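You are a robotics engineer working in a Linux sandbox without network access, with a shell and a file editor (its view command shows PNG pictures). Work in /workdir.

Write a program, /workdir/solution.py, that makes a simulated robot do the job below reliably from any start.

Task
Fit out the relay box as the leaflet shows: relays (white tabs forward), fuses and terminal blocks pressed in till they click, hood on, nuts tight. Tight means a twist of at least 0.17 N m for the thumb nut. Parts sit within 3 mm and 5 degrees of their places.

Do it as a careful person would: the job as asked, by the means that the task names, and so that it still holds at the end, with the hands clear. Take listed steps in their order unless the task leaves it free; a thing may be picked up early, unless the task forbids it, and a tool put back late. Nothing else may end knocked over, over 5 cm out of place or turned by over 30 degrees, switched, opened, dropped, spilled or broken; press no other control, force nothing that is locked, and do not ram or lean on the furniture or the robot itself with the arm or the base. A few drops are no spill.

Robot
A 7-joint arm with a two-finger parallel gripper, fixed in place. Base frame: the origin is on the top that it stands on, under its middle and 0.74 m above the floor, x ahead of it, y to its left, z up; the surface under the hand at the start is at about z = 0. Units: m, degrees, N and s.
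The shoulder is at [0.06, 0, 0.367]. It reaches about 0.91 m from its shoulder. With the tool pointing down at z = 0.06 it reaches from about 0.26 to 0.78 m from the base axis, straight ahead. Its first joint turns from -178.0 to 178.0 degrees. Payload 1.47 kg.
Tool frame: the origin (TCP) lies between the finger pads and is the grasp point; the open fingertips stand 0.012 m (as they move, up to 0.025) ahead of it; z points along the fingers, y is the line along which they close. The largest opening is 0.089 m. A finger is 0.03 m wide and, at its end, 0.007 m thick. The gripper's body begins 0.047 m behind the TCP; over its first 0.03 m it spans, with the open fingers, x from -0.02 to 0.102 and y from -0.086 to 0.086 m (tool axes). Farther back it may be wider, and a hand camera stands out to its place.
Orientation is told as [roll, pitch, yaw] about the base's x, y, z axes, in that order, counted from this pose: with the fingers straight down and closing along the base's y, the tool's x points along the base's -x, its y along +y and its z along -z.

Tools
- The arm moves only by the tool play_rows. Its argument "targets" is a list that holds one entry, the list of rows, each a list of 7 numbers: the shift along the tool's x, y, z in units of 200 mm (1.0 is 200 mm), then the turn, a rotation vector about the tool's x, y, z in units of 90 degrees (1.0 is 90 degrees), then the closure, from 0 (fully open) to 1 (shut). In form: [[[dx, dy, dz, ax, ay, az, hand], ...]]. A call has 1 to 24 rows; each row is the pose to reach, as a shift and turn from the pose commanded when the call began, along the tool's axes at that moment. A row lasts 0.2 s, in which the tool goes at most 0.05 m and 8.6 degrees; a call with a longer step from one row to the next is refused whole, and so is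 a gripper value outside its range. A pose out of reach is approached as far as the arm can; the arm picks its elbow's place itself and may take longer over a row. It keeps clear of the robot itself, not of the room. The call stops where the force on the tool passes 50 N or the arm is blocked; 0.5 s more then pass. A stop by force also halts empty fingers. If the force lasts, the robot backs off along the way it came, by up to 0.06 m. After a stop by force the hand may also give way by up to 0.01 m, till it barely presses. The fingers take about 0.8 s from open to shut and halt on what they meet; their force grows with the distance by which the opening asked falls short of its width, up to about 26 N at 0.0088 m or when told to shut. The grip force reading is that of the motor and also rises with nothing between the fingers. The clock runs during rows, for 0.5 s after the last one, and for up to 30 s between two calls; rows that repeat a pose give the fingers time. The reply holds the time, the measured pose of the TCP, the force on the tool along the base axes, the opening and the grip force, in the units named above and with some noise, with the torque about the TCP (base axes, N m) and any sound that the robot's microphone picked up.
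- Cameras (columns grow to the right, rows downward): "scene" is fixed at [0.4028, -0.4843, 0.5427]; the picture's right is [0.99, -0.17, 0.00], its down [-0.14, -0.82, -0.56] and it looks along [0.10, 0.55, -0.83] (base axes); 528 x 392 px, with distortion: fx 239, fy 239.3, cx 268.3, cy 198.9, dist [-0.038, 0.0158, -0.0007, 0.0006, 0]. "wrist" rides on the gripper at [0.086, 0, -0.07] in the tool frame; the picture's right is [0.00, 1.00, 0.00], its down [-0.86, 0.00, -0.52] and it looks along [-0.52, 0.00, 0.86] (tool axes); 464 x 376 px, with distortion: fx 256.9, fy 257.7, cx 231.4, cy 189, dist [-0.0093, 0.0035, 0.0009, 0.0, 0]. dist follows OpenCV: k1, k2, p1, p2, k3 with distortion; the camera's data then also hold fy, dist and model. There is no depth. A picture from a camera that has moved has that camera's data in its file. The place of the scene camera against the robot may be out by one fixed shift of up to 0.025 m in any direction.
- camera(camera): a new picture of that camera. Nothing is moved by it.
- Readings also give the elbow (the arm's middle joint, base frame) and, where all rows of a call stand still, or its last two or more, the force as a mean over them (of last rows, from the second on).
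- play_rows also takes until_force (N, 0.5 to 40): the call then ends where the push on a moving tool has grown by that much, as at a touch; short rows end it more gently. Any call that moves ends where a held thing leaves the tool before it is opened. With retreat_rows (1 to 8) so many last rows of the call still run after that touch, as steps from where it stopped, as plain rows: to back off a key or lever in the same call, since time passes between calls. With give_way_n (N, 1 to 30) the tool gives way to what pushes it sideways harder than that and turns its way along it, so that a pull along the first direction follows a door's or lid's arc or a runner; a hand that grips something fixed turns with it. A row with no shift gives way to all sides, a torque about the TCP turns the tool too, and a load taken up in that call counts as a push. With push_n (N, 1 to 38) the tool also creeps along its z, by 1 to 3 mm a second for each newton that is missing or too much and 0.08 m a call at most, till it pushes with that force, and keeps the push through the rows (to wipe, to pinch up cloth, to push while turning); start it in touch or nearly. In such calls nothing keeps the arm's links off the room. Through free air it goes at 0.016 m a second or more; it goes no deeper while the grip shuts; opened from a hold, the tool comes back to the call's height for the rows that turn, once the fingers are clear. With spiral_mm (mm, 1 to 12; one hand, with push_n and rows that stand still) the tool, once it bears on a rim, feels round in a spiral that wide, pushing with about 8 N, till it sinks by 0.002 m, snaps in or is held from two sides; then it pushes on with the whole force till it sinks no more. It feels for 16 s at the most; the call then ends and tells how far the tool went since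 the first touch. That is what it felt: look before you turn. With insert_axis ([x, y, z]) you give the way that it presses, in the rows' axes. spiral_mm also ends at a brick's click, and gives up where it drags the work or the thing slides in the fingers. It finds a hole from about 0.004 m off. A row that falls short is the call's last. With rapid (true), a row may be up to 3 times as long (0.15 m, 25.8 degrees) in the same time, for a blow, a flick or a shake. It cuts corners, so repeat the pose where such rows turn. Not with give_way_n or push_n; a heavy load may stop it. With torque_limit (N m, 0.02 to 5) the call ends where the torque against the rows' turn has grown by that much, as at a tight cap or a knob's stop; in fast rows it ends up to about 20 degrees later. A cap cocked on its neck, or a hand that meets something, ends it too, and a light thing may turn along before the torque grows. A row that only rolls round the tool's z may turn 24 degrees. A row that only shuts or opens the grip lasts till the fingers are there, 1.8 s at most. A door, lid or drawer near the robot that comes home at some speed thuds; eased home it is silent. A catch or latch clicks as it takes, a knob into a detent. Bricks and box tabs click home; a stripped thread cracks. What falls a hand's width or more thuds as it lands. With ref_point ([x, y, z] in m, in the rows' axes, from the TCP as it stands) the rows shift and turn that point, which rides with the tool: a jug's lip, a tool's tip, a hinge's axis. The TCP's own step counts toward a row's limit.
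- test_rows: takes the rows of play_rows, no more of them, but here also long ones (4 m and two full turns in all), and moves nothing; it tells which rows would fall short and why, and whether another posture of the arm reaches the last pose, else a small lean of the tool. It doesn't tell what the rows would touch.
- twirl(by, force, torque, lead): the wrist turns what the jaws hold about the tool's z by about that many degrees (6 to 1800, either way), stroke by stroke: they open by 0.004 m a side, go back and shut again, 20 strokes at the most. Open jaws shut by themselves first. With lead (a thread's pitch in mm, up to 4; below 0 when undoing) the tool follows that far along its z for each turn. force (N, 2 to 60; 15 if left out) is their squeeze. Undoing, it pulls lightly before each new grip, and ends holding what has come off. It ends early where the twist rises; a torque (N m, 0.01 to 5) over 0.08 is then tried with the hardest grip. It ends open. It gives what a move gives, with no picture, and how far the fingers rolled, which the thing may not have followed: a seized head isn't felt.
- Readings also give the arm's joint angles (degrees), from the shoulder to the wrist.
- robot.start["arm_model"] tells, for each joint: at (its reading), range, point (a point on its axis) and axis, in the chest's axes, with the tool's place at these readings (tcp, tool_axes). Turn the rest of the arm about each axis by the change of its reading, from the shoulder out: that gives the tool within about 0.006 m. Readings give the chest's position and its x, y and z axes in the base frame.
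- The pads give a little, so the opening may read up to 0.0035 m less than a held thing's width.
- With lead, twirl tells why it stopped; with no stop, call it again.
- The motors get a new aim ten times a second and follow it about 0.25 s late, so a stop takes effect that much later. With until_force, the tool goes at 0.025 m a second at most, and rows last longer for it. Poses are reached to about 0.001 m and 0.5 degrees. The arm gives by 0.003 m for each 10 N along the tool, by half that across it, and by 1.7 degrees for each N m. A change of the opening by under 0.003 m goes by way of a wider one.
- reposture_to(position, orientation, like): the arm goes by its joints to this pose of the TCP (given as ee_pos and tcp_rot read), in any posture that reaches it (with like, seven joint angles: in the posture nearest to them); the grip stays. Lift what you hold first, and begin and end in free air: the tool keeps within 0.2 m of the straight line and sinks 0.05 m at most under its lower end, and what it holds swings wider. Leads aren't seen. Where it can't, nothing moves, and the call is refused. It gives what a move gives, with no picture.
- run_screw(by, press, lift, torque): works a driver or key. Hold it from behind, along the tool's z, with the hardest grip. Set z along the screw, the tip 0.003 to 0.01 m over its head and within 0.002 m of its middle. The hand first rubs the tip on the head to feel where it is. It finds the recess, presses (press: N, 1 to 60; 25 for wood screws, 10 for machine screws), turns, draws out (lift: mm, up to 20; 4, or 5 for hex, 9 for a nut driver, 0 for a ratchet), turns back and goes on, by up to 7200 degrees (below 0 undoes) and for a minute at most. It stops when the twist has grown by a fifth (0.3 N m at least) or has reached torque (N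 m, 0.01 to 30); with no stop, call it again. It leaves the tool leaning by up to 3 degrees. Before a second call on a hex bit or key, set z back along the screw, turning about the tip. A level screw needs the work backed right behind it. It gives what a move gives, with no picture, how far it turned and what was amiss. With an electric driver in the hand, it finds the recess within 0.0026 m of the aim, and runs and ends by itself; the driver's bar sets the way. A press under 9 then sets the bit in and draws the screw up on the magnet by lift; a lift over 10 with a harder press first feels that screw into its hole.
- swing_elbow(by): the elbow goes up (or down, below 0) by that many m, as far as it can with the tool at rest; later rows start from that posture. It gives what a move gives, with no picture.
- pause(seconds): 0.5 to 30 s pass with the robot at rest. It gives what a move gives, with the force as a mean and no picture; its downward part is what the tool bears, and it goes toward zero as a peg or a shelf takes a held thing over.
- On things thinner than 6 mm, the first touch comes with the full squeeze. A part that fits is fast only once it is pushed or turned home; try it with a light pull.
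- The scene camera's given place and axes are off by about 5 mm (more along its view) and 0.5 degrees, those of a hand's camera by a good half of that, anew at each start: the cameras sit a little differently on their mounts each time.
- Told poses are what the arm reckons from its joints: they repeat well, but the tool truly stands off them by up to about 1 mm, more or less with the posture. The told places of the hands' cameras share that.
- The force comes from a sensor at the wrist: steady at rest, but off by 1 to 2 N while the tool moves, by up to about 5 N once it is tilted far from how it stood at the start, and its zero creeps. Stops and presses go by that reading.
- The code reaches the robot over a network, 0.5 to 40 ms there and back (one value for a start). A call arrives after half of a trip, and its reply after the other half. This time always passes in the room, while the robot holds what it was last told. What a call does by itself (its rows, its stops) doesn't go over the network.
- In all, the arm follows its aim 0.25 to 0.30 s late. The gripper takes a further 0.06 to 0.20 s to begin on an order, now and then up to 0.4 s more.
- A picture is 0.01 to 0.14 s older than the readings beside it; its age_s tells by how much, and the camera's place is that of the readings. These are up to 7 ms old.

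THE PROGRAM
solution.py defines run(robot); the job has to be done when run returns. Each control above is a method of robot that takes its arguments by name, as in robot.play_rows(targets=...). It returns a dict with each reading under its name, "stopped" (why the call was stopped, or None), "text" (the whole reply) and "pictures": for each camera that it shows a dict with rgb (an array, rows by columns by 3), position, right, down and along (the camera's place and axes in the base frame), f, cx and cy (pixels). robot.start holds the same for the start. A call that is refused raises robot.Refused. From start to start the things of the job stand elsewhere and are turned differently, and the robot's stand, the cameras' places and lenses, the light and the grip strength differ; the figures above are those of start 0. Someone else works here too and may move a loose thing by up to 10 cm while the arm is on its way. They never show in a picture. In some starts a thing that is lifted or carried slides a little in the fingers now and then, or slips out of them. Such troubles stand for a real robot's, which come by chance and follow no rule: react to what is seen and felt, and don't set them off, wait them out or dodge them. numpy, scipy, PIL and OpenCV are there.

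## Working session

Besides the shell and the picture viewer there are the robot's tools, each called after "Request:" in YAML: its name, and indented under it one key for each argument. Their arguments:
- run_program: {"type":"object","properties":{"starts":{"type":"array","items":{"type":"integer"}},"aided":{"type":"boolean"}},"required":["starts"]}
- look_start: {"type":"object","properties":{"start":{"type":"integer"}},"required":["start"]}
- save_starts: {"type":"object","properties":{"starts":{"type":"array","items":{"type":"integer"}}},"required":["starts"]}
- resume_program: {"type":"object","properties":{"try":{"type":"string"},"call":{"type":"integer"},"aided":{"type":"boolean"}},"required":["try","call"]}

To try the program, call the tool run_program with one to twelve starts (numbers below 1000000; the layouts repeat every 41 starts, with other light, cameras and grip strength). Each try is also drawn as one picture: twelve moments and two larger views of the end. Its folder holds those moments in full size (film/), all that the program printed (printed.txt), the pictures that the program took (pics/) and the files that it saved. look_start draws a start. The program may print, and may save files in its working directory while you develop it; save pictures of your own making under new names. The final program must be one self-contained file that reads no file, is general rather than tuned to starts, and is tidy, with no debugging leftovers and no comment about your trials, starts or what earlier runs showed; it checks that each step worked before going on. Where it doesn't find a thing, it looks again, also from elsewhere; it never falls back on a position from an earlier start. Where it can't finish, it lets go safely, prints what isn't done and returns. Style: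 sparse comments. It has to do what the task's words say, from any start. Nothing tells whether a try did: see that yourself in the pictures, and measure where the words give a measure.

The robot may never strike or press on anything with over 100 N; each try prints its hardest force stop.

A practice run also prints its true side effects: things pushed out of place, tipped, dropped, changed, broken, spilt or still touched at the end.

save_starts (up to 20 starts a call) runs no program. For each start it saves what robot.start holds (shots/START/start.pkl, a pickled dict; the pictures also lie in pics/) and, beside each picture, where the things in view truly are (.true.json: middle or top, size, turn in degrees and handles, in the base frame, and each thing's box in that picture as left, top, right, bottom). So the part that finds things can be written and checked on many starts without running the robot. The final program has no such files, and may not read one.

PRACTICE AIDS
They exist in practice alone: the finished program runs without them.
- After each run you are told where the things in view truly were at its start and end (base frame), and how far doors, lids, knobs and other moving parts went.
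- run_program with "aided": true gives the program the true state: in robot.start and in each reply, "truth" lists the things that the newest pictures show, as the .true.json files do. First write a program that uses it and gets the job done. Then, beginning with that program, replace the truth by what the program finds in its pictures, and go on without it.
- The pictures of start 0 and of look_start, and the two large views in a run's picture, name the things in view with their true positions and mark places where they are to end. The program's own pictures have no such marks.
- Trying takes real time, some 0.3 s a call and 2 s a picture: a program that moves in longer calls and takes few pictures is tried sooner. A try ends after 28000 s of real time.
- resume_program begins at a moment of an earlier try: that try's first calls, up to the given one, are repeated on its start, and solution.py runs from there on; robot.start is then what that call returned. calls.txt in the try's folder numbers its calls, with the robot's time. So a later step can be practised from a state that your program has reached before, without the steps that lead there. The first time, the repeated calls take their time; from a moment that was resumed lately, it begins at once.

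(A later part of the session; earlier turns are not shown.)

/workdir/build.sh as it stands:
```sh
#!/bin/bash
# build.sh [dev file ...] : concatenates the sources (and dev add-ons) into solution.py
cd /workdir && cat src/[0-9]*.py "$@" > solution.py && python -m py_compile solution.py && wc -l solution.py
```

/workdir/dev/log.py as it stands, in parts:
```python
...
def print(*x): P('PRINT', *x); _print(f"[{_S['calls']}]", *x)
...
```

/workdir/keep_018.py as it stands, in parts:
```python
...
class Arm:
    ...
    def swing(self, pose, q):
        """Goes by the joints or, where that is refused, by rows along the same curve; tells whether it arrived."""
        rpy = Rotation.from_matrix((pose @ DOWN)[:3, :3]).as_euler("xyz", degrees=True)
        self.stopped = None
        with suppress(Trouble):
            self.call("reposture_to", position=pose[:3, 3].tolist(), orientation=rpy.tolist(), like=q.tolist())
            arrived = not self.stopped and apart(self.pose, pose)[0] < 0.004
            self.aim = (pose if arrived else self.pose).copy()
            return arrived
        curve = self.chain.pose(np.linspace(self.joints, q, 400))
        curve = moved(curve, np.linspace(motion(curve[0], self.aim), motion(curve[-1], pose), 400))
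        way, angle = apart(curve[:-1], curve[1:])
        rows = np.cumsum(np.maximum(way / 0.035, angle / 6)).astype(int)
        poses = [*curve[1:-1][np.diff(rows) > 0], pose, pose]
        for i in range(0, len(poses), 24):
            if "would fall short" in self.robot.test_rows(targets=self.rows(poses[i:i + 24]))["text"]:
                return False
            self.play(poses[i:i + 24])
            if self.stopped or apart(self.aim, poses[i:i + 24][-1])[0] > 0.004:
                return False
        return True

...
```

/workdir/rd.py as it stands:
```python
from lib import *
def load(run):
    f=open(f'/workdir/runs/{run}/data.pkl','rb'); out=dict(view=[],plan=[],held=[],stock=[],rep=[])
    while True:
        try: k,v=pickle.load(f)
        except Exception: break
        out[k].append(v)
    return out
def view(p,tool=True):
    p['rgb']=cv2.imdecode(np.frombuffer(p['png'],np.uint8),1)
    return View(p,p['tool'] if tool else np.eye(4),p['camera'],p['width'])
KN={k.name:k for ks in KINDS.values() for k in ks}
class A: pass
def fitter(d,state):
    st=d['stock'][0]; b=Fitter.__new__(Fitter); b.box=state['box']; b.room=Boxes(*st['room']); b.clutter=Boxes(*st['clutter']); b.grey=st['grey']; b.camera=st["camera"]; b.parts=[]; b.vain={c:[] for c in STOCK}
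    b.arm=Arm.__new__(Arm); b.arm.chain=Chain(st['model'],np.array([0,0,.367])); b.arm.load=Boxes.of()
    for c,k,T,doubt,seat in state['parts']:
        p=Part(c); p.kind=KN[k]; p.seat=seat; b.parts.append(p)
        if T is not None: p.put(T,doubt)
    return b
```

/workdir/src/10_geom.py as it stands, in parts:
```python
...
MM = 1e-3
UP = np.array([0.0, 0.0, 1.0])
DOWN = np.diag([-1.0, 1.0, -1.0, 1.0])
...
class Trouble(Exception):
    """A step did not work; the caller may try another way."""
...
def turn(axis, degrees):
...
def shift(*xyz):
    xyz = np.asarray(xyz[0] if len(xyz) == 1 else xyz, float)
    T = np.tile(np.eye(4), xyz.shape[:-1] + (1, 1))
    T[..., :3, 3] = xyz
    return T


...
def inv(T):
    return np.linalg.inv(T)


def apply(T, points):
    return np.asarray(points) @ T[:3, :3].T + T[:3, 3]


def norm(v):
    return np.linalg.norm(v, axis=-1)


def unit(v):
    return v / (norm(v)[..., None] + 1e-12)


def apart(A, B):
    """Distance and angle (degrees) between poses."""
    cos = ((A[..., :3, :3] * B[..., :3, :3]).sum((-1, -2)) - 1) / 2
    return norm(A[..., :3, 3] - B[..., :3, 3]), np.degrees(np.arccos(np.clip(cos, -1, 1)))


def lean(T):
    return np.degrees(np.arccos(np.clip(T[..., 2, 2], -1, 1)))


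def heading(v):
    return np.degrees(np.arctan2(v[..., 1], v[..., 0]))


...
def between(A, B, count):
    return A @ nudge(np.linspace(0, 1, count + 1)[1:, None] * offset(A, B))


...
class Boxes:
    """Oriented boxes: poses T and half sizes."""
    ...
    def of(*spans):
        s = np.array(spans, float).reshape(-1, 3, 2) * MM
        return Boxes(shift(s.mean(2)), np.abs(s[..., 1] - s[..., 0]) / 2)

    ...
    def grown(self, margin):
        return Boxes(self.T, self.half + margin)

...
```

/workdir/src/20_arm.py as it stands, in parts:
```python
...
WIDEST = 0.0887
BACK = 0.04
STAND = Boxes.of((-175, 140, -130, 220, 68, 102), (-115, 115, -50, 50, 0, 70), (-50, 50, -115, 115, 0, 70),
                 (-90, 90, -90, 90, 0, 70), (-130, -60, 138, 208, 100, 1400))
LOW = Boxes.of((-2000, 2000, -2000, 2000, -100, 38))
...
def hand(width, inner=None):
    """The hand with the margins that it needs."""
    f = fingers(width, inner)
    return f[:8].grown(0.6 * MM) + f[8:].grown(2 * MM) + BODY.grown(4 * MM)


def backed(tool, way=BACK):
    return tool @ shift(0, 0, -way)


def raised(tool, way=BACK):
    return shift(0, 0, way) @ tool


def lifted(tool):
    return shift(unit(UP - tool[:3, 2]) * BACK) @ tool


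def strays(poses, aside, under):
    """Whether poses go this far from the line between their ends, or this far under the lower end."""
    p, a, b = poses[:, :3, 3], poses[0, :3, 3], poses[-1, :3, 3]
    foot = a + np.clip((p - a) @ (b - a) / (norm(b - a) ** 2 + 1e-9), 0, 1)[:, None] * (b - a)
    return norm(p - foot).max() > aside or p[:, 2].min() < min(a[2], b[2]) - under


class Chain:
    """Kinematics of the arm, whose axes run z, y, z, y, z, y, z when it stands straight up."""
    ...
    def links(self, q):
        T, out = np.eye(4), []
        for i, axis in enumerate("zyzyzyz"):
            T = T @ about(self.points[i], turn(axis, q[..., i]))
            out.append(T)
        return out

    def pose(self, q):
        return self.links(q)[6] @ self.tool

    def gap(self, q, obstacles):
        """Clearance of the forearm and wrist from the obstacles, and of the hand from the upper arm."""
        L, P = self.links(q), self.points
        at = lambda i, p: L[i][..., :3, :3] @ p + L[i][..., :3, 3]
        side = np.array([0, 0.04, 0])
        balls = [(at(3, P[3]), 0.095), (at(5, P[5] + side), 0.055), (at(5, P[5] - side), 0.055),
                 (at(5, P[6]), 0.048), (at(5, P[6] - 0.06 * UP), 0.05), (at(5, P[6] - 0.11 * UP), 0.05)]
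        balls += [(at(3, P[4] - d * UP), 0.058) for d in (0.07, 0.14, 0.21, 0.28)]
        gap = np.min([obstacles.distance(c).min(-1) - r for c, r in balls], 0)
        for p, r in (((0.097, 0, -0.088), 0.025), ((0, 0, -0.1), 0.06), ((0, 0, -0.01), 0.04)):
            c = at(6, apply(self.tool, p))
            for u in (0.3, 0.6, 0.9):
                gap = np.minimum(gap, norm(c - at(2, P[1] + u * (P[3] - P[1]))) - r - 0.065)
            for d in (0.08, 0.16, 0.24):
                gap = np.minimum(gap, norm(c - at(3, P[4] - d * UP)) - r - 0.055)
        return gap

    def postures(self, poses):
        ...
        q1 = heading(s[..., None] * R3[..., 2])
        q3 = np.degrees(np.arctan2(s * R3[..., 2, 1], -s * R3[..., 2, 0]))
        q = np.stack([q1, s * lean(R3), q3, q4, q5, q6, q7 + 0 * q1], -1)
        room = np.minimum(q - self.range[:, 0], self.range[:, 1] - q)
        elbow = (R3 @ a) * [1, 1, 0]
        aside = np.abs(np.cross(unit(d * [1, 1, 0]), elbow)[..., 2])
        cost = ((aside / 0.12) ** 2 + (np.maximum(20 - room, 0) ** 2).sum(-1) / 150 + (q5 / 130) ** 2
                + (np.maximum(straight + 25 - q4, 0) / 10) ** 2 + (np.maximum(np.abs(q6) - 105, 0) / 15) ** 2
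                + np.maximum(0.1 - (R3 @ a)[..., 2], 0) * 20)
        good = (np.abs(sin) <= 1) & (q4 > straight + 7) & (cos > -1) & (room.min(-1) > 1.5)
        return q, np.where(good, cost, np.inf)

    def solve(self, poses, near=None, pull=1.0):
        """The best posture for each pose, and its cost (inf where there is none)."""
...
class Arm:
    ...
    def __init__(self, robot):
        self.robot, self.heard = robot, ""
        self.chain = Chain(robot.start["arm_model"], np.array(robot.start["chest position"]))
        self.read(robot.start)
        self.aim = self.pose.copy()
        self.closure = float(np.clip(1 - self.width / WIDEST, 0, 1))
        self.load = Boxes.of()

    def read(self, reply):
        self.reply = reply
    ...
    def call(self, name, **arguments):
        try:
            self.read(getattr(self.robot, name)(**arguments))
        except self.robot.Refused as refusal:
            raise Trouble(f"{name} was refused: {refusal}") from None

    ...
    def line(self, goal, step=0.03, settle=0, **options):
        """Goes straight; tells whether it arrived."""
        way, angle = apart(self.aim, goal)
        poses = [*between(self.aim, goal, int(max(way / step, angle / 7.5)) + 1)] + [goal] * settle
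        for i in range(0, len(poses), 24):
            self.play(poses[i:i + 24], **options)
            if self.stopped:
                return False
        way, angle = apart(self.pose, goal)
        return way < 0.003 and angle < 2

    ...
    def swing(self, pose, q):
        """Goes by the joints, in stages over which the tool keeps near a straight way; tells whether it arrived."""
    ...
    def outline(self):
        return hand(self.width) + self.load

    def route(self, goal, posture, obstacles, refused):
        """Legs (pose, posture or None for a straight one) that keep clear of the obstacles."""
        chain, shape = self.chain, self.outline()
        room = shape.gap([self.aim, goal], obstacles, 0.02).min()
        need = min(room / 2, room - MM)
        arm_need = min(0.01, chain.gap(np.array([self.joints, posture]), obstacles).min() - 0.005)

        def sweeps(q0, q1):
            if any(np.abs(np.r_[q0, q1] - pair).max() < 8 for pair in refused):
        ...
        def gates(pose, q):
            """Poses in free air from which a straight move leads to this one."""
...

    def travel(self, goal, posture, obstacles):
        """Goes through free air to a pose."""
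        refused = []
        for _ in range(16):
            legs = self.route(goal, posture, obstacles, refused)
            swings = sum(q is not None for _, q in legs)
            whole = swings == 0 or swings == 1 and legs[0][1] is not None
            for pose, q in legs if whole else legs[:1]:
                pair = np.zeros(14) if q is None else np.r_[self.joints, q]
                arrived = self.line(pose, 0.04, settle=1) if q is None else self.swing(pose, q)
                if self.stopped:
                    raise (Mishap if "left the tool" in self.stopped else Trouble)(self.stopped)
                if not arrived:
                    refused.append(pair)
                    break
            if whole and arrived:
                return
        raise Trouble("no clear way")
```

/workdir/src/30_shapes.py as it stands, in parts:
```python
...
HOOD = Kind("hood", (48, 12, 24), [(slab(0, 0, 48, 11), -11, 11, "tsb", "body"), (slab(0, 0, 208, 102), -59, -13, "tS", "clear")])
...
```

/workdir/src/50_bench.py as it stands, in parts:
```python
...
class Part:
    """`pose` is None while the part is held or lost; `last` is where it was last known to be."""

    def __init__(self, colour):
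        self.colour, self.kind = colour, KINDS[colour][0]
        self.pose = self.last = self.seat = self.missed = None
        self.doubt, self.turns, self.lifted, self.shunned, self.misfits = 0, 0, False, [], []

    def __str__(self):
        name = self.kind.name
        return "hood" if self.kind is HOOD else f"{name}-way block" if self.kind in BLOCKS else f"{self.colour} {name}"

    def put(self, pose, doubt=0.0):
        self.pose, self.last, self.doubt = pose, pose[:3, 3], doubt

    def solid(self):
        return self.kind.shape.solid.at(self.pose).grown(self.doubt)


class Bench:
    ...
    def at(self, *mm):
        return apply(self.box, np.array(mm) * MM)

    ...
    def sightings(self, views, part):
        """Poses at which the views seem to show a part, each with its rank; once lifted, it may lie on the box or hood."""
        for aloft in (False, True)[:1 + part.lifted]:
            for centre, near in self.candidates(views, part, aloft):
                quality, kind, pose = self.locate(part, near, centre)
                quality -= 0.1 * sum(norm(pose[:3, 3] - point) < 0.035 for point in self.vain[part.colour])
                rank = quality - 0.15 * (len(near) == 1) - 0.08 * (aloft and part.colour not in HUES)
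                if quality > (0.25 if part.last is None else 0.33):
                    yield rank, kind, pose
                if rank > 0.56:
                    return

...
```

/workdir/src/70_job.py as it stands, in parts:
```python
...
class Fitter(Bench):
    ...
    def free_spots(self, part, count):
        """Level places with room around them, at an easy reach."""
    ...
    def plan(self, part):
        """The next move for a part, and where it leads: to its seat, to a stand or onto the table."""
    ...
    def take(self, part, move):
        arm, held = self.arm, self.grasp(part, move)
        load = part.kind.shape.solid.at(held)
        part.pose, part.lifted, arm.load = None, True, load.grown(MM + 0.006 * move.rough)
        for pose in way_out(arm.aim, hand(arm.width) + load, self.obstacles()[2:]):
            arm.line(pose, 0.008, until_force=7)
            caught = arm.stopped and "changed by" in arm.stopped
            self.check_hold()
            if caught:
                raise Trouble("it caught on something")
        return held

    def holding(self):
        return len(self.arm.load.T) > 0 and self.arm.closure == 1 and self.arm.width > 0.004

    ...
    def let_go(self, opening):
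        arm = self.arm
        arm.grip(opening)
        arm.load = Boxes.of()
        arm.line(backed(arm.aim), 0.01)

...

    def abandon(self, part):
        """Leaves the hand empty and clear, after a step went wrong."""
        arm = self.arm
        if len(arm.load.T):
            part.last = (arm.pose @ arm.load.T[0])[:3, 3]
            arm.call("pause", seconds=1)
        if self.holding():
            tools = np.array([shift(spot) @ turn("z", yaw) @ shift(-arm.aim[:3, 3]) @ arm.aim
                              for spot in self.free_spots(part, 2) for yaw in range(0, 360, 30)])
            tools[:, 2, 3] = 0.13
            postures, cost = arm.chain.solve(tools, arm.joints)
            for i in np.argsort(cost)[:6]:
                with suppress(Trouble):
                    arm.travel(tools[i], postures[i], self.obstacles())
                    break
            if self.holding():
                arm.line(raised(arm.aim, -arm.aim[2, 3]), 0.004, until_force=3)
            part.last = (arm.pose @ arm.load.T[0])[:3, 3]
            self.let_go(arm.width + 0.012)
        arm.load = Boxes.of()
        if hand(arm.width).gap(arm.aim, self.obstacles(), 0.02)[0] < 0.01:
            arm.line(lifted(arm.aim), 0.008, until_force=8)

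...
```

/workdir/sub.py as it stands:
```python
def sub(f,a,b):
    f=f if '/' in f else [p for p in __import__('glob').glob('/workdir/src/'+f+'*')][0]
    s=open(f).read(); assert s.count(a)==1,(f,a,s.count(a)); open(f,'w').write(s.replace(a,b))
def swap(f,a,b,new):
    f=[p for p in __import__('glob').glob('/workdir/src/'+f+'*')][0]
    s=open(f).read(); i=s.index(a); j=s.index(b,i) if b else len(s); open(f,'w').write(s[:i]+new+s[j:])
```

```bash
cd /workdir; for r in runs/019_start{63,65,70,76,77,80,81}; do echo == $r; grep -v "  pic\|locate" $r/log.txt | awk '/PLAN/{p=$0} /REFUSED/{if(p!=""){print p; print $0; p=""}}' | sed 's/reposture_to it found no way there; nothing moved//; s/  */ /g' | cut -c1-200; done
```

```text
== runs/019_start63
[319 505s] PLAN white fuse stand c12 w28+8 tilt 42/45 [ 180.4 -279.5 4.9] -> [215. -20. 28.]
[330 521s] REFUSED [ 36.4 40.7 -0.1 101.5 56.7 15. -24.8] [ 54.2 34.4 3.7 117.4 88.7 -38.3 -42. ]
[467 732s] PLAN black nut seat c7 w24+8 tilt 0/0 [-149.8 -125.7 17.3] -> [-87. 17. 84.]
[478 749s] REFUSED [ -22.7 14.5 94.7 145.4 156.4 -38.2 -101.7] [ 25.4 10.1 42.3 144.7 70.5 -1. -60.1]
== runs/019_start65
[277 486s] PLAN purple fuse stand c12 w28+8 tilt 57/30 [ 160.7 -259.1 5.4] -> [315. -20. 28.]
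[289 504s] REFUSED [-39.5 37.8 -7.7 125.4 -61.2 -26.1 -54.3] [ -22.5 30.5 4.1 109.4 -49.6 19.3 -110. ]
[369 555s] PLAN purple fuse stand c12 w28+8 tilt 37/50 [ 226.5 -368.2 5.5] -> [265. -20. 28.]
[380 572s] REFUSED [-10.6 30.9 -12.1 125. 73. -7.4 4.5] [ 9.2 36.9 -7.5 120.3 68.7 -33.8 -26. ]
[430 644s] PLAN white fuse stand c10 w28+8 tilt 45/45 [173.1 -87.3 13.2] -> [215. -20. 28.]
[441 664s] REFUSED [ -7.5 31.8 -2.9 120.3 68.7 2.1 -6. ] [ 10. 31.2 -2.9 124.9 79.6 -33.7 -34. ]
[495 749s] PLAN 3-way block seat c8 w13+8 tilt 0/0 [-152. -214.9 16.6] -> [-22. -53. 45.5]
[505 766s] REFUSED [ -77.4 5.2 69.6 149.1 169.9 -29.7 -108.2] [-34.2 6.8 30.1 151.1 82. -4.2 -29.3]
[697 1181s] PLAN black nut seat c8 w24+8 tilt 0/0 [-159.5 -113. 16.7] -> [87. 17. 84.]
[708 1198s] REFUSED [ 71.7 11.5 -67.5 150.8 -156.1 -26.9 88.5] [ 27.5 13.3 -27.8 136.5 -71.2 10.2 29.9]
== runs/019_start70
[202 337s] PLAN yellow fuse stand c13 w28+8 tilt 60/30 [ 160.8 -259.4 5.2] -> [315. -20. 28.]
[214 356s] REFUSED [-44.2 35.9 -3.9 124.5 -68.6 -22.4 -51.5] [ -19.2 36.8 -0.8 107.7 -56.5 14.3 -102. ]
[284 406s] PLAN yellow fuse stand c12 w28+8 tilt 42/45 [ 222.8 -363.9 5.6] -> [215. -20. 28.]
[295 421s] REFUSED [-19.8 28.4 -46.5 133.6 98.5 51.8 43.1] [ -0.1 30.1 -18.7 128. 86.2 -3.3 -7. ]
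== runs/019_start76
[467 757s] PLAN black nut seat c9 w24+8 tilt 0/0 [-190. -132.8 17.5] -> [-87. 17. 84.]
[478 774s] REFUSED [ 2.5 7.1 47.9 145.1 169.7 -30.6 -114. ] [ 17.6 2. 21.8 150.7 84.6 -2. -50. ]
[536 996s] PLAN black nut seat c9 w24+8 tilt 0/0 [-133.1 -139.9 17.5] -> [-87. 17. 84.]
[546 1013s] REFUSED [ 0.7 4.5 30.2 146.2 175.4 -30. -101.6] [ 15.5 -0.2 14.4 152.4 83.3 -0.4 -40.9]
== runs/019_start77
[338 569s] PLAN white fuse stand c12 w28+8 tilt 57/30 [ 160.2 -259.4 5.6] -> [315. -20. 28.]
[350 588s] REFUSED [-39. 37.7 -8.1 125.9 -59.9 -26.5 -55.4] [ -20.9 30.5 2.3 109.6 -49.5 18.2 -110. ]
[449 647s] PLAN white fuse stand c11 w28+8 tilt 42/45 [ 172.1 -291.9 5.8] -> [215. -20. 28.]
[460 665s] REFUSED [-37.4 27.9 19. 133.5 66.1 -9.7 9.3] [ 9.8 38.5 -4. 126.3 65.8 -34.8 -18. ]
[585 837s] PLAN hood seat c4 w12+8 tilt 0/0 [-245.2 26. 67. ] -> [ 0. 17. 87.]
[602 862s] REFUSED [-11.4 10. 14.6 139.4 -5. 30.8 52.1] [-41.9 -12.6 59.4 172.6 18.5 31.4 158. ]
[620 893s] PLAN black nut seat c9 w24+8 tilt 0/0 [-174.4 -168.1 17.7] -> [-87. 17. 84.]
[629 908s] REFUSED [-44.6 1.6 52.4 159.8 176.4 -19.5 -40. ] [ 1. 1.9 10.7 153.7 66.7 10. -16.2]
== runs/019_start80
[31 73s] PLAN blue relay stand c9 w16+8 tilt 45/45 [ 48.9 -217.2 14.4] -> [315. 55. 31.]
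[42 91s] REFUSED [ -86.6 5.4 -4.2 157.9 -115. -50.4 21.3] [-57.6 28.9 2.2 119.8 -24.8 -0.5 44.8]
[303 475s] PLAN purple fuse stand c11 w28+8 tilt 42/45 [ 189.9 -252.1 5.8] -> [215. -20. 28.]
[315 492s] REFUSED [-10.9 40.1 -1.6 104. 52.2 15.5 -17.6] [ 10. 31. -3.4 125. 79.2 -33. -34. ]
[347 538s] PLAN white fuse stand c13 w28+8 tilt 42/45 [349.9 102.8 12.5] -> [315. -20. 28.]
[359 558s] REFUSED [-9.8 50.6 -1.3 89.7 60.7 9.2 18.5] [ 7.2 47.4 -11.3 106.3 75.5 -23.6 -34. ]
[495 756s] PLAN black nut seat c8 w24+8 tilt 0/0 [-200.4 -109.9 17.1] -> [-87. 17. 84.]
[504 770s] REFUSED [-35.9 5.6 62.7 153.2 168.2 -24.6 -77.9] [ 0.9 3.5 18.1 151.3 67.9 6.9 -32.4]
== runs/019_start81
[373 603s] PLAN 3-way block seat c8 w13+8 tilt 0/0 [ 6.7 -154.9 24.6] -> [-22. -53. 45.5]
[384 622s] REFUSED [ 32.5 -4.3 -74. 157.9 169.7 -23.7 -171.8] [ 5.2 -5.7 -37.9 165.3 89.6 -5.9 -58.8]
[704 1235s] PLAN black nut seat c9 w24+8 tilt 0/0 [ -80.6 -140. 17. ] -> [-87. 17. 84.]
[717 1257s] REFUSED [ 66.3 10.6 -87.3 150.5 -159.2 -30.7 94.2] [ 25. -0.4 -37.5 157.3 -67.8 2. 36.6]
```

```bash
cd /workdir; ls runs/019_start58 runs/019_start58/film; grep -n "" runs/019_start58/calls.txt | sed -n '515,530p' | cut -c1-250; cat runs/019_start58/printed.txt | tail -20 | cut -c1-300
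```

```text
runs/019_start58:
calls.txt
data.pkl
film
film.png
log.txt
pics
printed.txt
solution.py

runs/019_start58/film:
00_0s.png
01_68s.png
02_110s.png
03_159s.png
04_221s.png
05_313s.png
06_433s.png
07_594s.png
08_888s.png
09_1039s.png
10_1225s.png
11_1385s.png
515:515 955.1 s pause
516:516 956.6 s play_rows
517:517 959.1 s reposture_to
518:518 961.5 s reposture_to
519:519 962.7 s reposture_to
520:520 966.7 s play_rows
521:521 967.9 s play_rows
522:522 969.0 s play_rows
523:523 971.9 s play_rows
524:524 973.0 s play_rows
525:525 975.6 s reposture_to
526:526 976.9 s play_rows
527:527 976.9 s camera
528:528 981.3 s reposture_to
529:529 981.3 s camera
530:530 983.7 s reposture_to
[77] orange relay: the held thing left the tool; the commanded pose is now the measured one
[529] black nut: stopped in row 4: the force on the tool passed its limit at 50 N (the readings are from after the stop); the commanded pose is now the measured one
[596] black nut: it could not be made out
[622] black nut: it could not be made out
[638] black nut: no way to grasp it
[669] black nut: it could not be made out
[704] black nut: it is no longer where it was
[716] black nut: it is no longer where it was
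[733] black nut: the grasp missed
[735] Not fitted: black nut
```

View /workdir/runs/019_start58/film.png

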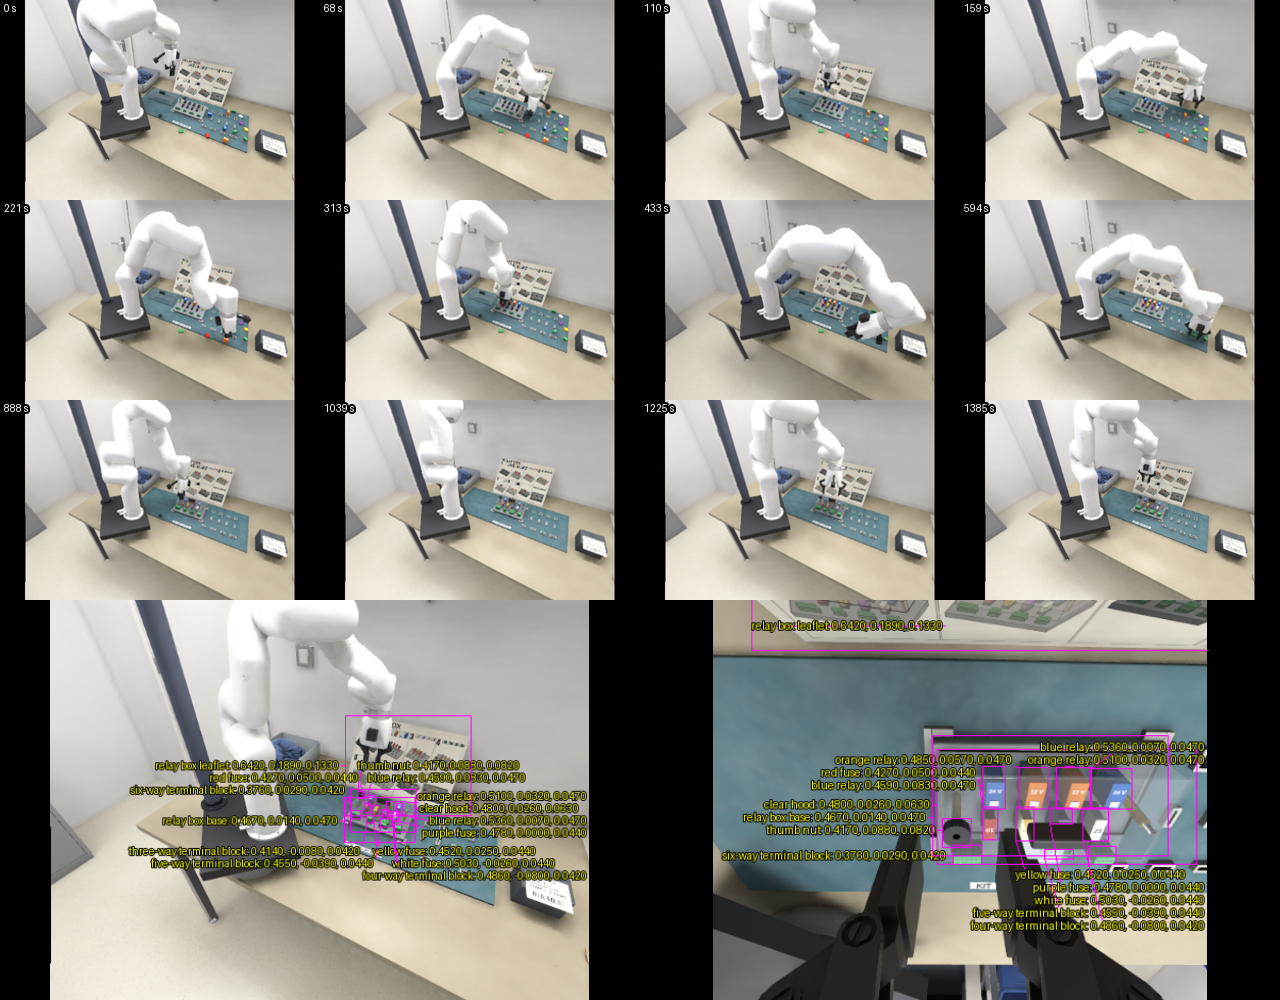

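```bash
cd /workdir; export OMP_NUM_THREADS=1 OPENBLAS_NUM_THREADS=1; grep -n "NEIGHBOURS\|^TABLE\|^FLOORS" -A2 src/30_shapes.py | head -20; cat > t_hz.py <<'E'
from rd import *
import glob
Z=[];Y=[]
for run in sorted(glob.glob('runs/01[78]_*')):
    d=load(run[5:]); box=d['stock'][0]['box']; ch=Chain(d['stock'][0]['model'],np.array([0,0,.367]))
    for p in d['view']: Z.append(p['tool'][2,3])
    for r in d['rep']:
        if 'q1' in r:
            q=np.linspace(r['q0'],r['q1'],10); L=ch.links(q); w=L[5][:,:3,:3]@ch.points[5]+L[5][:,:3,3]; Y+=list(np.c_[apply(inv(box),w),ch.pose(q)[:,2,3]])
Y=np.array(Y); print(np.percentile(Z,[50,90,99,100]))
for y in np.arange(-.1,.35,.05):
    m=(Y[:,1]>y)&(Y[:,1]<y+.05); print('%.2f'%y,m.sum(),Y[m,2].max() if m.any() else '',Y[m,3].max() if m.any() else '')
d=load('019_start58'); box=d['stock'][0]['box']; ch=Chain(d['stock'][0]['model'],np.array([0,0,.367]))
q=np.array([-55.5,-17.6,50.4,91.,-141.1,-9.2,60.7]); L=ch.links(q)
print([apply(inv(box),apply(L[i],ch.points[i])).round(2) for i in (3,5,6)],(inv(box)@ch.pose(q)).round(2))
E
python t_hz.py
```

```text
74:TABLE = Boxes.of((-2000, 2000, -2000, 2000, -100, 0))
75:FLOORS = TABLE + Boxes.of((-400, 400, -180, 140, 0, BOARD_TOP)) + FIXTURE.solid[:1]
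76-BRACKETS = Boxes.of(*[(a * 94, a * 118.5, b * 59, b * 83.5, BOARD_TOP, NEST_TOP) for a in (-1, 1) for b in (-1, 1)])
77-# The tub, the label feeder and its label, the blocks beside it, and the wall.
78:NEIGHBOURS = Boxes.of((-665, -416, 5, 326, 0, 125), (439, 561, -149, -29, 0, 76), (445, 555, -178, -140, 62, 82),
79-                      (540, 900, -400, -100, 0, 80), (-2000, 2000, 362, 500, 0, 1500))
80-EASEL = shift(0, 0.155, 0) @ turn("x", 63)
[0.09 0.18 0.25 0.25]
-0.10 4184 0.6070701977448116 0.3605837437786765
-0.05 4751 0.6564739332855133 0.40964158555804464
0.00 2299 0.5978975004589089 0.43401458767938983
0.05 547 0.5655374420855358 0.3853221060387435
0.10 55 0.5240746488410853 0.2975899531642062
0.15 6 0.3592154652729722 0.1656116586622518
0.20 2 0.35888243023476113 0.13025037559671626
0.25 0  
0.30 0  
[array([-0.33, -0.25,  0.66]), array([-0.09, -0.02,  0.79]), array([-0.05,  0.07,  0.73])] [[-0.7  -0.08  0.71  0.06]
 [ 0.71  0.03  0.71  0.18]
 [-0.08  1.    0.03  0.73]
 [ 0.    0.    0.    1.  ]]
```

```bash
cd /workdir; cat > /tmp/e1.py <<'E'
import sys; sys.path.insert(0,'/workdir')
from sub import *
sub('30','''# The tub, the label feeder and its label, the blocks beside it, and the wall.''','''# The tub, the label feeder and its label, the blocks beside it, the wall and what hangs on it.''')
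sub('30','''(-2000, 2000, 362, 500, 0, 1500))''','''(-2000, 2000, 362, 500, 0, 1500), (-2000, 2000, 160, 500, 480, 1500))''')
sub('20','''BACK = 0.04
''','''BACK = 0.04
CEILING = 0.45
''')
sub('20','''    def gap(self, q, obstacles):
        """Clearance of the forearm''','''    def ease(self, q):
        """How far postures are from singular ones: the least singular value of the Jacobian."""
        links, columns = self.links(q), []
        tcp = (links[6] @ self.tool)[..., :3, 3]
        for T, point, axis in zip(links, self.points, (2, 1, 2, 1, 2, 1, 2)):
            lever = tcp - T[..., :3, :3] @ point - T[..., :3, 3]
            columns.append(np.concatenate([np.cross(T[..., :3, axis], lever), 0.1 * T[..., :3, axis]], -1))
        return np.linalg.svd(np.stack(columns, -1), compute_uv=False)[..., -1]

    def gap(self, q, obstacles):
        """Clearance of the forearm''')
sub('20','''                + np.maximum(0.1 - (R3 @ a)[..., 2], 0) * 20)''','''                + np.maximum(0.1 - (R3 @ a)[..., 2], 0) * 20 + (np.maximum(45 - np.hypot(np.abs(q5) - 90, q6), 0) / 25) ** 2)''')
sub('20','''        self.load = Boxes.of()

    def read''','''        self.load, self.dice = Boxes.of(), np.random.default_rng(0)

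    def read''')
sub('20','''            if self.stopped:
                return False
        way, angle = apart(self.pose, goal)''','''            if self.stopped or apart(self.aim, poses[i:i + 24][-1])[0] > 0.004:
                return False
        way, angle = apart(self.pose, goal)''')
swap('20','''    def route(self''','''    def travel(self''','''    def gates(self, pose, q, obstacles, need, arm_need):
        """The pose itself, and poses in free air from which a straight move leads to it; each with its posture."""
        chain, shape = self.chain, self.outline()
        found, outward = [(pose, q)], unit((pose[:3, 3] - chain.points[0]) * [1, 1, 0])
        shifted = [shift(away * outward + max(height - pose[2, 3], 0) * UP) @ pose
                   for height, away in ((0.13, 0), (0.18, 0), (0.15, 0.07), (0.24, 0), (0.22, 0.12), (0.08, 0.12), (0.32, 0.04))]
        bent = [chain.pose(q + [0, shoulder, 0, elbow, 0, 0, 0]) for shoulder, elbow in ((-15, 0), (0, -15), (-15, -15), (0, -30))]
        for T in shifted[:3] + [backed(pose, 0.06)] + bent + shifted[3:]:
            (near,), (cost,) = chain.solve(T, q, 20)
            if (apart(T, pose)[0] > 0.01 and pose[2, 3] - MM < T[2, 3] < CEILING - 0.1 and cost < 35
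                    and chain.gap(near, obstacles) > arm_need and shape.gap(between(pose, T, 10), obstacles, 0.02).min() > need):
                found.append((T, near))
        return found

    def detours(self, start, end):
        """Postures in free air, strewn about the way between two others; those on short ways first."""
        chain, share = self.chain, self.dice.uniform(0.1, 0.9, (1500, 1))
        q = start + share * (end - start)
        bearing = heading(chain.pose(q[::3])[:, :3, 3] - chain.points[0])
        q[::3, :6] = np.c_[bearing, np.tile([0, 0, 120, 0, 55], (len(bearing), 1))]
        q += self.dice.normal(size=q.shape) * [15, 20, 20, 25, 25, 45, 10] * self.dice.uniform(0.2, 1.3, share.shape)
        height = chain.pose(q)[:, 2, 3]
        q = q[(q > chain.range[:, 0] + 10).all(1) & (q < chain.range[:, 1] - 10).all(1) & (height > 0.12) & (height < CEILING)]
        return q[np.argsort(norm(q - start) + norm(q - end))]

    def route(self, goal, posture, obstacles, refused):
        """Legs (pose, posture or None for a straight one) that keep clear of the obstacles.

        With a load the arm refuses to pass singular postures, so the way then keeps off them if it can.
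        """
        chain, shape = self.chain, self.outline()
        room = shape.gap([self.aim, goal], obstacles, 0.02).min()
        need = min(room / 2, room - MM)
        arm_need = min(0.01, chain.gap(np.array([self.joints, posture]), obstacles).min() - 0.005)
        top = max(CEILING, self.aim[2, 3], goal[2, 3]) + 0.03

        def sweeps(q0, q1, ease):
            q = np.linspace(q0, q1, int(np.abs(q1 - q0).max() / 3) + 3)
            T = chain.pose(q)
            return (not any(np.abs(np.r_[q0, q1] - pair).max() < 12 for pair in refused)
                    and T[:, 2, 3].max() < top and not strays(T, 0.35, 0.04) and (not ease or chain.ease(q).min() > ease)
                    and chain.gap(q, obstacles).min() > arm_need and shape.gap(T, obstacles + LOW, 0.02).min() > max(need, 0.012))

        def legs(i, j, *vias):
            swings = [(chain.pose(q), q) for q in vias] + [entries[j]]
            return [(exits[i][0], None)] * (i > 0) + swings + [(goal, None)] * (j > 0)

        way, angle = apart(self.aim, goal)
        if angle < 40 and way < 0.2 and np.abs(posture - self.joints).max() < 45 and not refused:
            if shape.gap(between(self.aim, goal, 12), obstacles, 0.02).min() > need:
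                return [(goal, None)]
        exits, entries = (self.gates(*end, obstacles, need, arm_need) for end in ((self.aim, self.joints), (goal, posture)))
        for ease in (0.017, 0.012, 0) if len(self.load.T) else (0,):
            starts, ends = ([(i, q) for i, (_, q) in enumerate(gates) if sweeps(q, q, ease)] for gates in (exits, entries))
            for (i, a), (j, b) in sorted(product(starts, ends), key=lambda pair: pair[0][0] + pair[1][0]):
                if sweeps(a, b, ease):
                    return legs(i, j)
            for via in self.detours(self.joints, posture)[:400] if starts and ends else ():
                i = next((i for i, q in starts[:4] if sweeps(q, via, ease)), None) if sweeps(via, via, ease) else None
                j = None if i is None else next((j for j, q in ends[:4] if sweeps(via, q, ease)), None)
                if j is not None:
                    return legs(i, j, via)
        raise Trouble("no clear way")

''')
swap('20','''    def travel(self''',None,'''    def travel(self, goal, posture, obstacles):
        """Goes through free air to a pose. After a straight leg it plans anew, since the arm then picks its posture."""
        refused = []
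        for _ in range(12):
            legs = self.route(goal, posture, obstacles, refused)
            for count, (pose, q) in enumerate(legs, 1):
                pair = np.zeros(14) if q is None else np.r_[self.joints, q]
                arrived = self.line(pose, 0.04, settle=1) if q is None else self.swing(pose, q)
                if self.stopped:
                    raise (Mishap if "left the tool" in self.stopped else Trouble)(self.stopped)
                if arrived and count == len(legs):
                    return
                refused += [pair] * (not arrived)
                if q is None or not arrived:
                    break
            if len(refused) > 5:
                break
        raise Trouble("no clear way")

''')
sub('50','''        self.pose = self.last = self.seat = self.missed = None
''','''        self.pose = self.last = self.seat = self.missed = self.grasped = None
''')
sub('50','''self.doubt, self.turns, self.lifted, self.shunned, self.misfits = 0, 0, False, [], []''','''self.doubt, self.turns, self.shunned, self.misfits = 0, 0, [], []''')
sub('50','''[:1 + part.lifted]:''','''[:1 + (part.grasped is not None)]:''')
sub('50','''`last` is where it was last known to be."""''','''`last` is where it was last known to be, `grasped` the tool's pose then."""''')
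sub('70','''part.pose, part.lifted, arm.load = None, True, load''','''part.pose, part.grasped, arm.load = None, arm.aim, load''')
swap('70','''    def abandon(self''','''        arm.load = Boxes.of()
        if hand(''','''    def put_aside(self, part):
        """Lays a held part down at a free spot, the way up that it lay."""
        arm, obstacles = self.arm, self.obstacles()
        tools = np.array([shift(*spot[:2], 0) @ turn("z", yaw) @ shift(-part.grasped[:3, 3] * [1, 1, 0]) @ part.grasped
                          for spot in self.free_spots(part, 2) for yaw in range(0, 360, 30)])
        postures, cost = arm.chain.solve(tools, arm.joints)
        cost += 50 * ((arm.chain.gap(postures, obstacles) < 0.01) | (hand(WIDEST, 0).gap(tools, obstacles[2:]) < 0.008))
        for i in np.argsort(cost)[:4]:
            with suppress(Trouble):
                above = raised(tools[i], 0.06)
                arm.travel(above, arm.chain.solve(above, postures[i], 10)[0][0], obstacles)
                break
        if self.holding():
            arm.line(raised(arm.aim, -arm.aim[2, 3]), 0.004, until_force=3)
        part.last = (arm.pose @ arm.load.T[0])[:3, 3]
        self.let_go(arm.width + 0.012)

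    def abandon(self, part):
        """Leaves the hand empty and clear, after a step went wrong."""
        arm = self.arm
        if len(arm.load.T):
            part.last = (arm.pose @ arm.load.T[0])[:3, 3]
            arm.call("pause", seconds=1)
        if self.holding():
            self.put_aside(part)
''')
E
python /tmp/e1.py; grep -n "lifted" src/50_bench.py; ./build.sh dev/log.py; cat lib.py | head -20
```

```text
180:        """Poses at which the views seem to show a part, each with its rank; once lifted, it may lie on the box or hood."""
1870 solution.py
import glob as _g
for _f in sorted(_g.glob('/workdir/src/[0-8]*.py')):
    exec(compile(open(_f).read(),_f,'exec'))
import pickle,time,sys,json
from mont import mont
np.set_printoptions(precision=2,suppress=True,linewidth=200)
def dots(v,shape,T,s=3,c=None,r=None,extra=None):
    k,i=shape.visible(apply(inv(T),v.eye)[None]); uv=v.project(apply(T,shape.points[i]))
    c=uv.mean(0) if c is None else np.array(c); r=np.abs(uv-c).max(0)+8 if r is None else np.array(r)
    M=np.array([[s,0,-(c[0]-r[0])*s],[0,s,-(c[1]-r[1])*s]],float)
    o=cv2.warpAffine(np.clip(v.image,0,255).astype(np.uint8)[:,:,::-1],M,(int(2*r[0]*s),int(2*r[1]*s)),flags=cv2.INTER_CUBIC)
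    for q in (uv-c+r)*s: cv2.circle(o,(int(q[0]*16),int(q[1]*16)),12,(255,0,255),-1,cv2.LINE_AA,4)
    return o
STARTS=[2,6,9,10,11,19,21,27,28,31,34,38]
import os
CAL=pickle.load(open('/workdir/cal3.pkl','rb')) if os.path.exists('/workdir/cal3.pkl') else {}
def dataset(s,run='010',raw=False):
    d=pickle.load(open(f'/workdir/runs/{run}_start{s}/data.pkl','rb')); V=[]
    if s in CAL and not raw: d['box'],d['camera']=CAL[s]
    for p in d['views']:
```

```bash
cd /workdir; export OMP_NUM_THREADS=1 OPENBLAS_NUM_THREADS=1; cat > t_route2.py <<'E'
from rd import *
np.set_printoptions(precision=0,suppress=True,linewidth=220)
for run in sys.argv[1:]:
    d=load(run); plans=d['plan']
    for st,nx in zip(plans,plans[1:]+[dict(call=1e9)]):
        reps=[r for r in d['rep'] if st['call']<r['call']<nx['call'] and r['held']]
        if not reps or (all('q1' in r for r in reps) and st['call']%4): continue
        b=fitter(d,st); p=b.parts[st['part']]; arm=b.arm; arm.dice=np.random.default_rng(0); ch=arm.chain
        try: m,where=b.plan(p)
        except Trouble: continue
        a=lifted(p.pose@m.grasp); arm.joints=reps[0]['q0']; same=apart(ch.pose(arm.joints),a)
        if same[0]>.02 or same[1]>8: arm.joints=m.first; 
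        arm.aim=ch.pose(arm.joints); arm.width=m.width; held=inv(m.grasp); arm.load=p.kind.shape.solid.at(held).grown(MM); p.pose=None
        g=raised(m.goal@m.grasp,.06 if p.kind is HOOD else .04); t=time.time()
        try: legs=arm.route(g,m.second,b.obstacles(),[])
        except Trouble: print(run,st['call'],p,'NO WAY',arm.joints,m.second,'%.1fs'%(time.time()-t)); continue
        t=time.time()-t; q0=arm.joints; out=[]; e=1
        for T,q in legs:
            if q is None: q0=ch.solve(T,q0,20)[0][0]; out.append('line z%.0f'%(T[2,3]*1e3))
            else:
                Q=np.linspace(q0,q,30); e=min(e,ch.ease(Q).min()); q0=q; out.append(f'{q} tilt{lean(ch.pose(Q)@DOWN).max():.0f}')
        print(run[-2:],st['call'],p,where,'REF' if any('q1' not in r for r in reps) else '','%.1fs ease %.0f (%.0f %.0f)'%(t,e*1e3,ch.ease(arm.joints)*1e3,ch.ease(m.second)*1e3),arm.joints,' | '.join(out),flush=True)
E
(python t_route2.py 019_start59 019_start65 019_start58 019_start61 019_start70 > a.txt 2>&1 & python t_route2.py 019_start77 019_start80 019_start71 019_start81 019_start76 > b.txt 2>&1; wait); cat a.txt b.txt | sed 's/  */ /g; s/\. / /g; s/\.\]/]/g' | cut -c1-250
```

```text
59 44 blue relay seat 0.1s ease 39 (46 32) [-75 38 1 104 -1 37 110] line z130 | [-54 5 14 139 -2 37 -38] tilt2 | line z112
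59 192 purple fuse stand REF 0.1s ease 19 (39 18) [-78 55 -2 80 9 87 6] line z285 | [-23 56 -38 102 53 -4 -2] tilt45 | line z79
59 212 purple fuse seat 0.1s ease 38 (39 34) [-66 51 0 82 -0 47 -66] line z130 | [-55 8 4 135 -1 38 -50] tilt1 | line z106
59 254 white fuse stand REF 0.1s ease 19 (34 18) [-89 60 1 72 0 90 2] line z281 | [-23 56 -38 102 53 -4 -2] tilt45 | line z79
59 352 6-way block seat 0.1s ease 22 (36 22) [-74 55 -2 75 2 50 14] line z130 | [-43 6 -4 157 1 17 42] tilt0
59 372 3-way block seat 0.1s ease 30 (32 26) [-55 59 -0 68 0 53 -30] line z130 | [-57 6 4 149 -1 25 38] tilt1 | line z103
59 415 black nut seat REF 1.7s ease 12 (22 32) [-73 29 67 157 110 -28 78] line z130 | [-49 29 36 139 63 -40 37] tilt38 | [-19 14 -19 133 8 34 -14] tilt38 | line z144
65 277 purple fuse stand REF 0.1s ease 17 (38 35) [-73 59 -6 136 -70 -67 -14] line z153 | [-23 40 5 60 9 77 22] tilt63 | line z82
65 369 purple fuse stand REF 0.1s ease 27 (41 24) [-32 37 -33 129 101 47 38] line z130 | [ 33 57 -51 102 43 2 14] tilt50 | line z81
65 430 white fuse stand REF 0.5s ease 18 (47 22) [-42 42 2 109 53 57 34] line z130 | [-15 33 2 115 27 -28 8] tilt58 | [ 10 39 -4 127 66 -35 -18] tilt58 | line z80
65 495 3-way block seat REF 1.4s ease 12 (10 24) [-26 9 25 164 156 -9 -86] line z320 | [-12 26 0 126 37 -19 -1] tilt56 | [ 5 8 -6 153 2 19 42] tilt44
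65 697 black nut stand REF 0.1s ease 50 (38 49) [ 17 7 1 160 -17 32 -10] line z130 | [-43 25 9 118 -18 55 -22] tilt21 | line z71
58 68 orange relay seat 0.1s ease 34 (35 36) [ -7 55 -2 74 -2 53 126] line z130 | [ 7 17 -3 133 1 30 -42] tilt4 | line z112
58 301 white fuse stand REF 0.1s ease 27 (21 25) [-26 56 20 92 45 -3 110] line z150 | [ 33 57 -51 102 43 2 14] tilt50 | line z80
58 332 white fuse seat 0.1s ease 41 (43 35) [-20 45 2 93 -2 42 -62] line z130 | [ 4 8 -8 134 2 38 -50] tilt1 | line z106
58 356 6-way block stand 0.1s ease 42 (51 42) [-57 28 4 136 37 51 18] line z130 | [ -56 48 16 93 50 54 -126] tilt50 | line z77
58 396 4-way block seat 0.1s ease 33 (39 33) [-23 51 -2 83 2 46 -38] line z130 | [-10 18 -1 137 0 25 34] tilt0
58 416 3-way block seat 0.1s ease 24 (29 24) [-29 62 0 62 -0 56 54] line z130 | [ 4 8 -5 153 2 19 42] tilt1
58 505 black nut seat REF 2.6s ease 2 (13 42) [-11 11 24 159 157 -12 -18] line z130 | [ -2 19 -2 126 1 35 10] tilt33
61 44 blue relay stand 0.1s ease 36 (36 39) [-69 63 8 67 13 30 -46] line z130 | [-69 47 3 86 32 42 -90] tilt25 | line z95
61 84 orange relay table 0.1s ease 25 (24 46) [-65 71 12 52 11 54 94] line z130 | [-95 16 3 132 17 48 30] tilt20 | line z71
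61 170 red fuse stand REF 0.1s ease 28 (39 24) [-69 50 7 94 54 39 62] line z130 | [ 0 43 -66 114 46 6 2] tilt50 | line z81
61 296 purple fuse stand 0.1s ease 17 (42 24) [-77 52 1 88 -25 73 -26] line z180 | [-50 46 1 114 57 -38 -22] tilt50 | line z77
61 356 white fuse stand 0.1s ease 33 (41 18) [-117 18 6 158 68 42 6] line z130 | [-26 54 -44 94 29 7 18] tilt45 | line z79
61 460 3-way block seat 0.1s ease 15 (15 26) [-69 74 -3 41 3 66 74] line z130 | [-57 6 4 149 -1 25 38] tilt1 | line z104
61 523 black nut seat REF 0.1s ease 13 (11 32) [-126 7 64 169 -39 10 -154] line z108 | [-18 1 -19 150 1 28 22] tilt15
70 24 blue relay seat 0.1s ease 40 (47 39) [ 5 37 -2 107 2 36 38] line z130 | [ 4 20 -4 127 2 33 134] tilt0 | line z112
70 88 orange relay seat 0.1s ease 39 (39 36) [-32 50 3 83 -3 47 14] line z130 | [ 9 10 -5 132 1 38 138] tilt1 | line z112
70 202 yellow fuse stand REF 0.1s ease 17 (40 35) [-73 63 -7 133 -72 -70 -14] line z150 | [-23 40 5 60 9 77 22] tilt65 | line z82
70 284 yellow fuse stand REF 0.1s ease 30 (40 23) [-47 34 -19 130 103 45 30] line z130 | [ 41 50 -54 111 38 5 18] tilt45 | line z79
70 412 white fuse seat 0.1s ease 41 (43 35) [-20 45 2 93 -2 42 -62] line z130 | [ 3 8 -7 134 2 38 -50] tilt1 | line z106
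70 584 black nut seat 0.1s ease 30 (9 42) [-22 3 22 171 -11 6 -26] line z130 | [ -7 19 3 126 -2 35 -18] tilt1
77 164 red fuse table 0.1s ease 31 (31 34) [-27 62 2 65 -2 51 -14] line z130 | [-42 15 2 135 -1 30 6] tilt3 | line z68
77 316 white fuse table 0.1s ease 26 (19 27) [-10 12 -1 156 1 11 54] line z130 | [-55 8 2 145 -1 26 38] tilt1 | line z67
77 338 white fuse stand REF 0.1s ease 17 (38 35) [-72 59 -6 136 -69 -67 -14] line z153 | [-23 40 5 60 9 77 22] tilt63 | line z82
77 449 white fuse stand REF 2.1s ease 13 (30 23) [-79 30 19 137 91 30 22] line z180 | [-11 45 14 116 38 -45 -1] tilt58 | [ 10 39 -4 126 66 -35 -18] tilt58 | line z80
77 564 3-way block seat 0.1s ease 28 (47 24) [ -9 39 3 105 -3 36 -38] line z130 | [ 19 3 -20 153 2 24 42] tilt3 | line z105
77 620 black nut seat REF 2.3s ease 13 (11 31) [-10 10 26 161 157 -11 -14] line z180 | [-11 -23 -4 166 144 21 -13] tilt55 | [ 29 2 -15 150 1 28 -2] tilt55
80 31 blue relay stand REF 0.1s ease 27 (28 25) [-78 46 -5 158 -71 -52 -30] line z130 | [ -29 51 -3 96 -108 -48 -134] tilt45 | line z90
80 72 blue relay stand 0.1s ease 20 (36 38) [-75 51 -3 145 -49 -62 -14] line z150 | [-33 44 12 87 45 44 78] tilt50 | line z92
80 112 blue relay seat 0.1s ease 31 (39 31) [ 15 26 -2 126 2 27 58] line z130 | [ 13 14 -1 142 1 24 -34] tilt0
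80 176 red fuse table 0.1s ease 33 (42 26) [-30 48 -0 90 -2 44 -46] line z130 | [-35 3 -18 152 8 30 30] tilt5 | line z67
80 240 yellow fuse table 0.1s ease 28 (33 21) [-27 60 2 69 -2 49 6] line z130 | [-58 1 6 156 -0 24 38] tilt3 | line z67
80 303 purple fuse stand REF 0.1s ease 17 (28 23) [-46 66 2 61 6 94 10] line z200 | [ -6 45 -8 109 42 -19 -4] tilt45 | [ 9 38 2 132 66 -41 -14] tilt45 | line z79
80 324 purple fuse seat 0.1s ease 39 (47 32) [-14 39 -2 105 2 36 -62] line z130 | [ 8 4 -8 139 1 37 -46] tilt1 | line z107
80 347 white fuse stand REF 0.1s ease 35 (34 15) [-30 67 10 64 46 45 74] line z130 | [ 41 40 -63 109 31 13 14] tilt45 | line z80
80 495 black nut seat REF 2.5s ease 2 (16 32) [ 1 15 32 155 148 -15 -22] line z130 | [ 26 2 -12 150 1 28 -2] tilt25
71 44 blue relay table 0.1s ease 25 (39 27) [-69 43 3 103 15 22 -46] line z130 | [-85 22 -2 132 1 12 2] tilt15 | line z72
71 84 blue relay seat 0.1s ease 26 (45 26) [-57 42 2 98 -2 40 -54] line z130 | [-31 8 4 151 -2 21 -26] tilt0
71 148 red fuse table 0.1s ease 36 (36 47) [-58 55 -3 76 1 50 -62] line z130 | [-89 28 -0 113 5 42 42] tilt5 | line z67
71 236 yellow fuse stand 0.1s ease 17 (30 27) [-99 65 -2 64 23 87 26] line z309 | [-44 52 -2 106 49 -44 -6] tilt61 | line z77
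71 300 purple fuse stand 0.1s ease 20 (45 27) [-73 46 1 99 -42 59 -38] line z180 | [-44 43 -0 124 55 -41 -14] tilt50 | line z77
71 520 black nut seat REF 2.7s ease 1 (13 30) [ -36 11 -27 159 -154 -12 118] line z180 | [-44 -4 21 157 3 27 -26] tilt31
81 88 orange relay seat 0.1s ease 30 (25 25) [-46 13 2 149 -2 18 -10] line z130 | [-16 -7 -7 152 -2 35 -22] tilt1 | line z112
81 132 red fuse anyhow 0.1s ease 19 (36 22) [-65 39 -2 113 -14 18 42] line z130 | [-77 13 -10 144 2 11 6] tilt12 | line z69
81 220 yellow fuse stand 0.2s ease 18 (28 47) [-130 54 4 137 -74 -51 -14] line z150 | [-96 36 5 106 -16 -2 5] tilt52 | [-66 30 4 102 14 80 22] tilt40 | line z80
81 240 yellow fuse seat 0.1s ease 26 (32 16) [-49 20 -3 138 3 21 -54] line z130 | [-67 -10 51 164 20 24 -34] tilt6 | line z106
81 373 3-way block seat REF 1.0s ease 23 (13 19) [ -66 11 29 159 157 -13 -154] line z220 | [ -59 18 87 141 151 20 -111] tilt61 | [-45 -8 22 160 6 28 62] tilt61 | line z104
81 464 3-way block stand 0.1s ease 53 (52 54) [-45 45 -27 116 6 72 158] line z130 | [-26 19 -12 133 -22 63 -22] tilt50 | line z79
81 528 6-way block stand 0.1s ease 37 (36 44) [-37 28 -0 126 10 23 122] line z130 | [-68 21 -1 124 3 39 18] tilt5 | line z84
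81 568 5-way block table 0.1s ease 20 (44 21) [-57 45 -4 100 -9 29 54] line z130 | [-82 11 -5 147 1 13 2] tilt10 | line z68
81 612 5-way block seat 0.0s ease 1000 (23 18) [-65 13 3 152 -2 15 30] line z104
81 704 black nut seat REF 0.9s ease 0 (10 32) [ 1 8 -24 164 -159 -9 90] line z150 | [ -6 -9 -1 162 -0 26 -6] tilt26
76 44 blue relay seat 0.1s ease 26 (42 26) [ 0 46 -3 90 3 44 2] line z130 | [ 33 8 -8 151 3 21 158] tilt1
76 320 3-way block table 0.1s ease 45 (32 48) [ 1 6 -7 162 -9 27 -10] line z130 | [-41 21 4 123 -14 48 -26] tilt16 | line z69
76 444 hood seat 0.1s ease 33 (12 26) [-18 -1 75 158 5 22 -82] line z180 | [-28 -7 45 150 9 35 54] tilt1 | line z166
76 467 black nut seat REF 1.5s ease 1 (12 31) [ 30 10 26 160 156 -11 -94] line z150 | [ 33 -3 -4 156 -1 27 14] tilt28
76 536 black nut seat REF 1.6s ease 13 (11 31) [ 13 10 27 161 156 -11 -74] line z220 | [ 13 20 43 143 116 34 -65] tilt58 | [ 29 -5 -0 158 -0 26 14] tilt58
```

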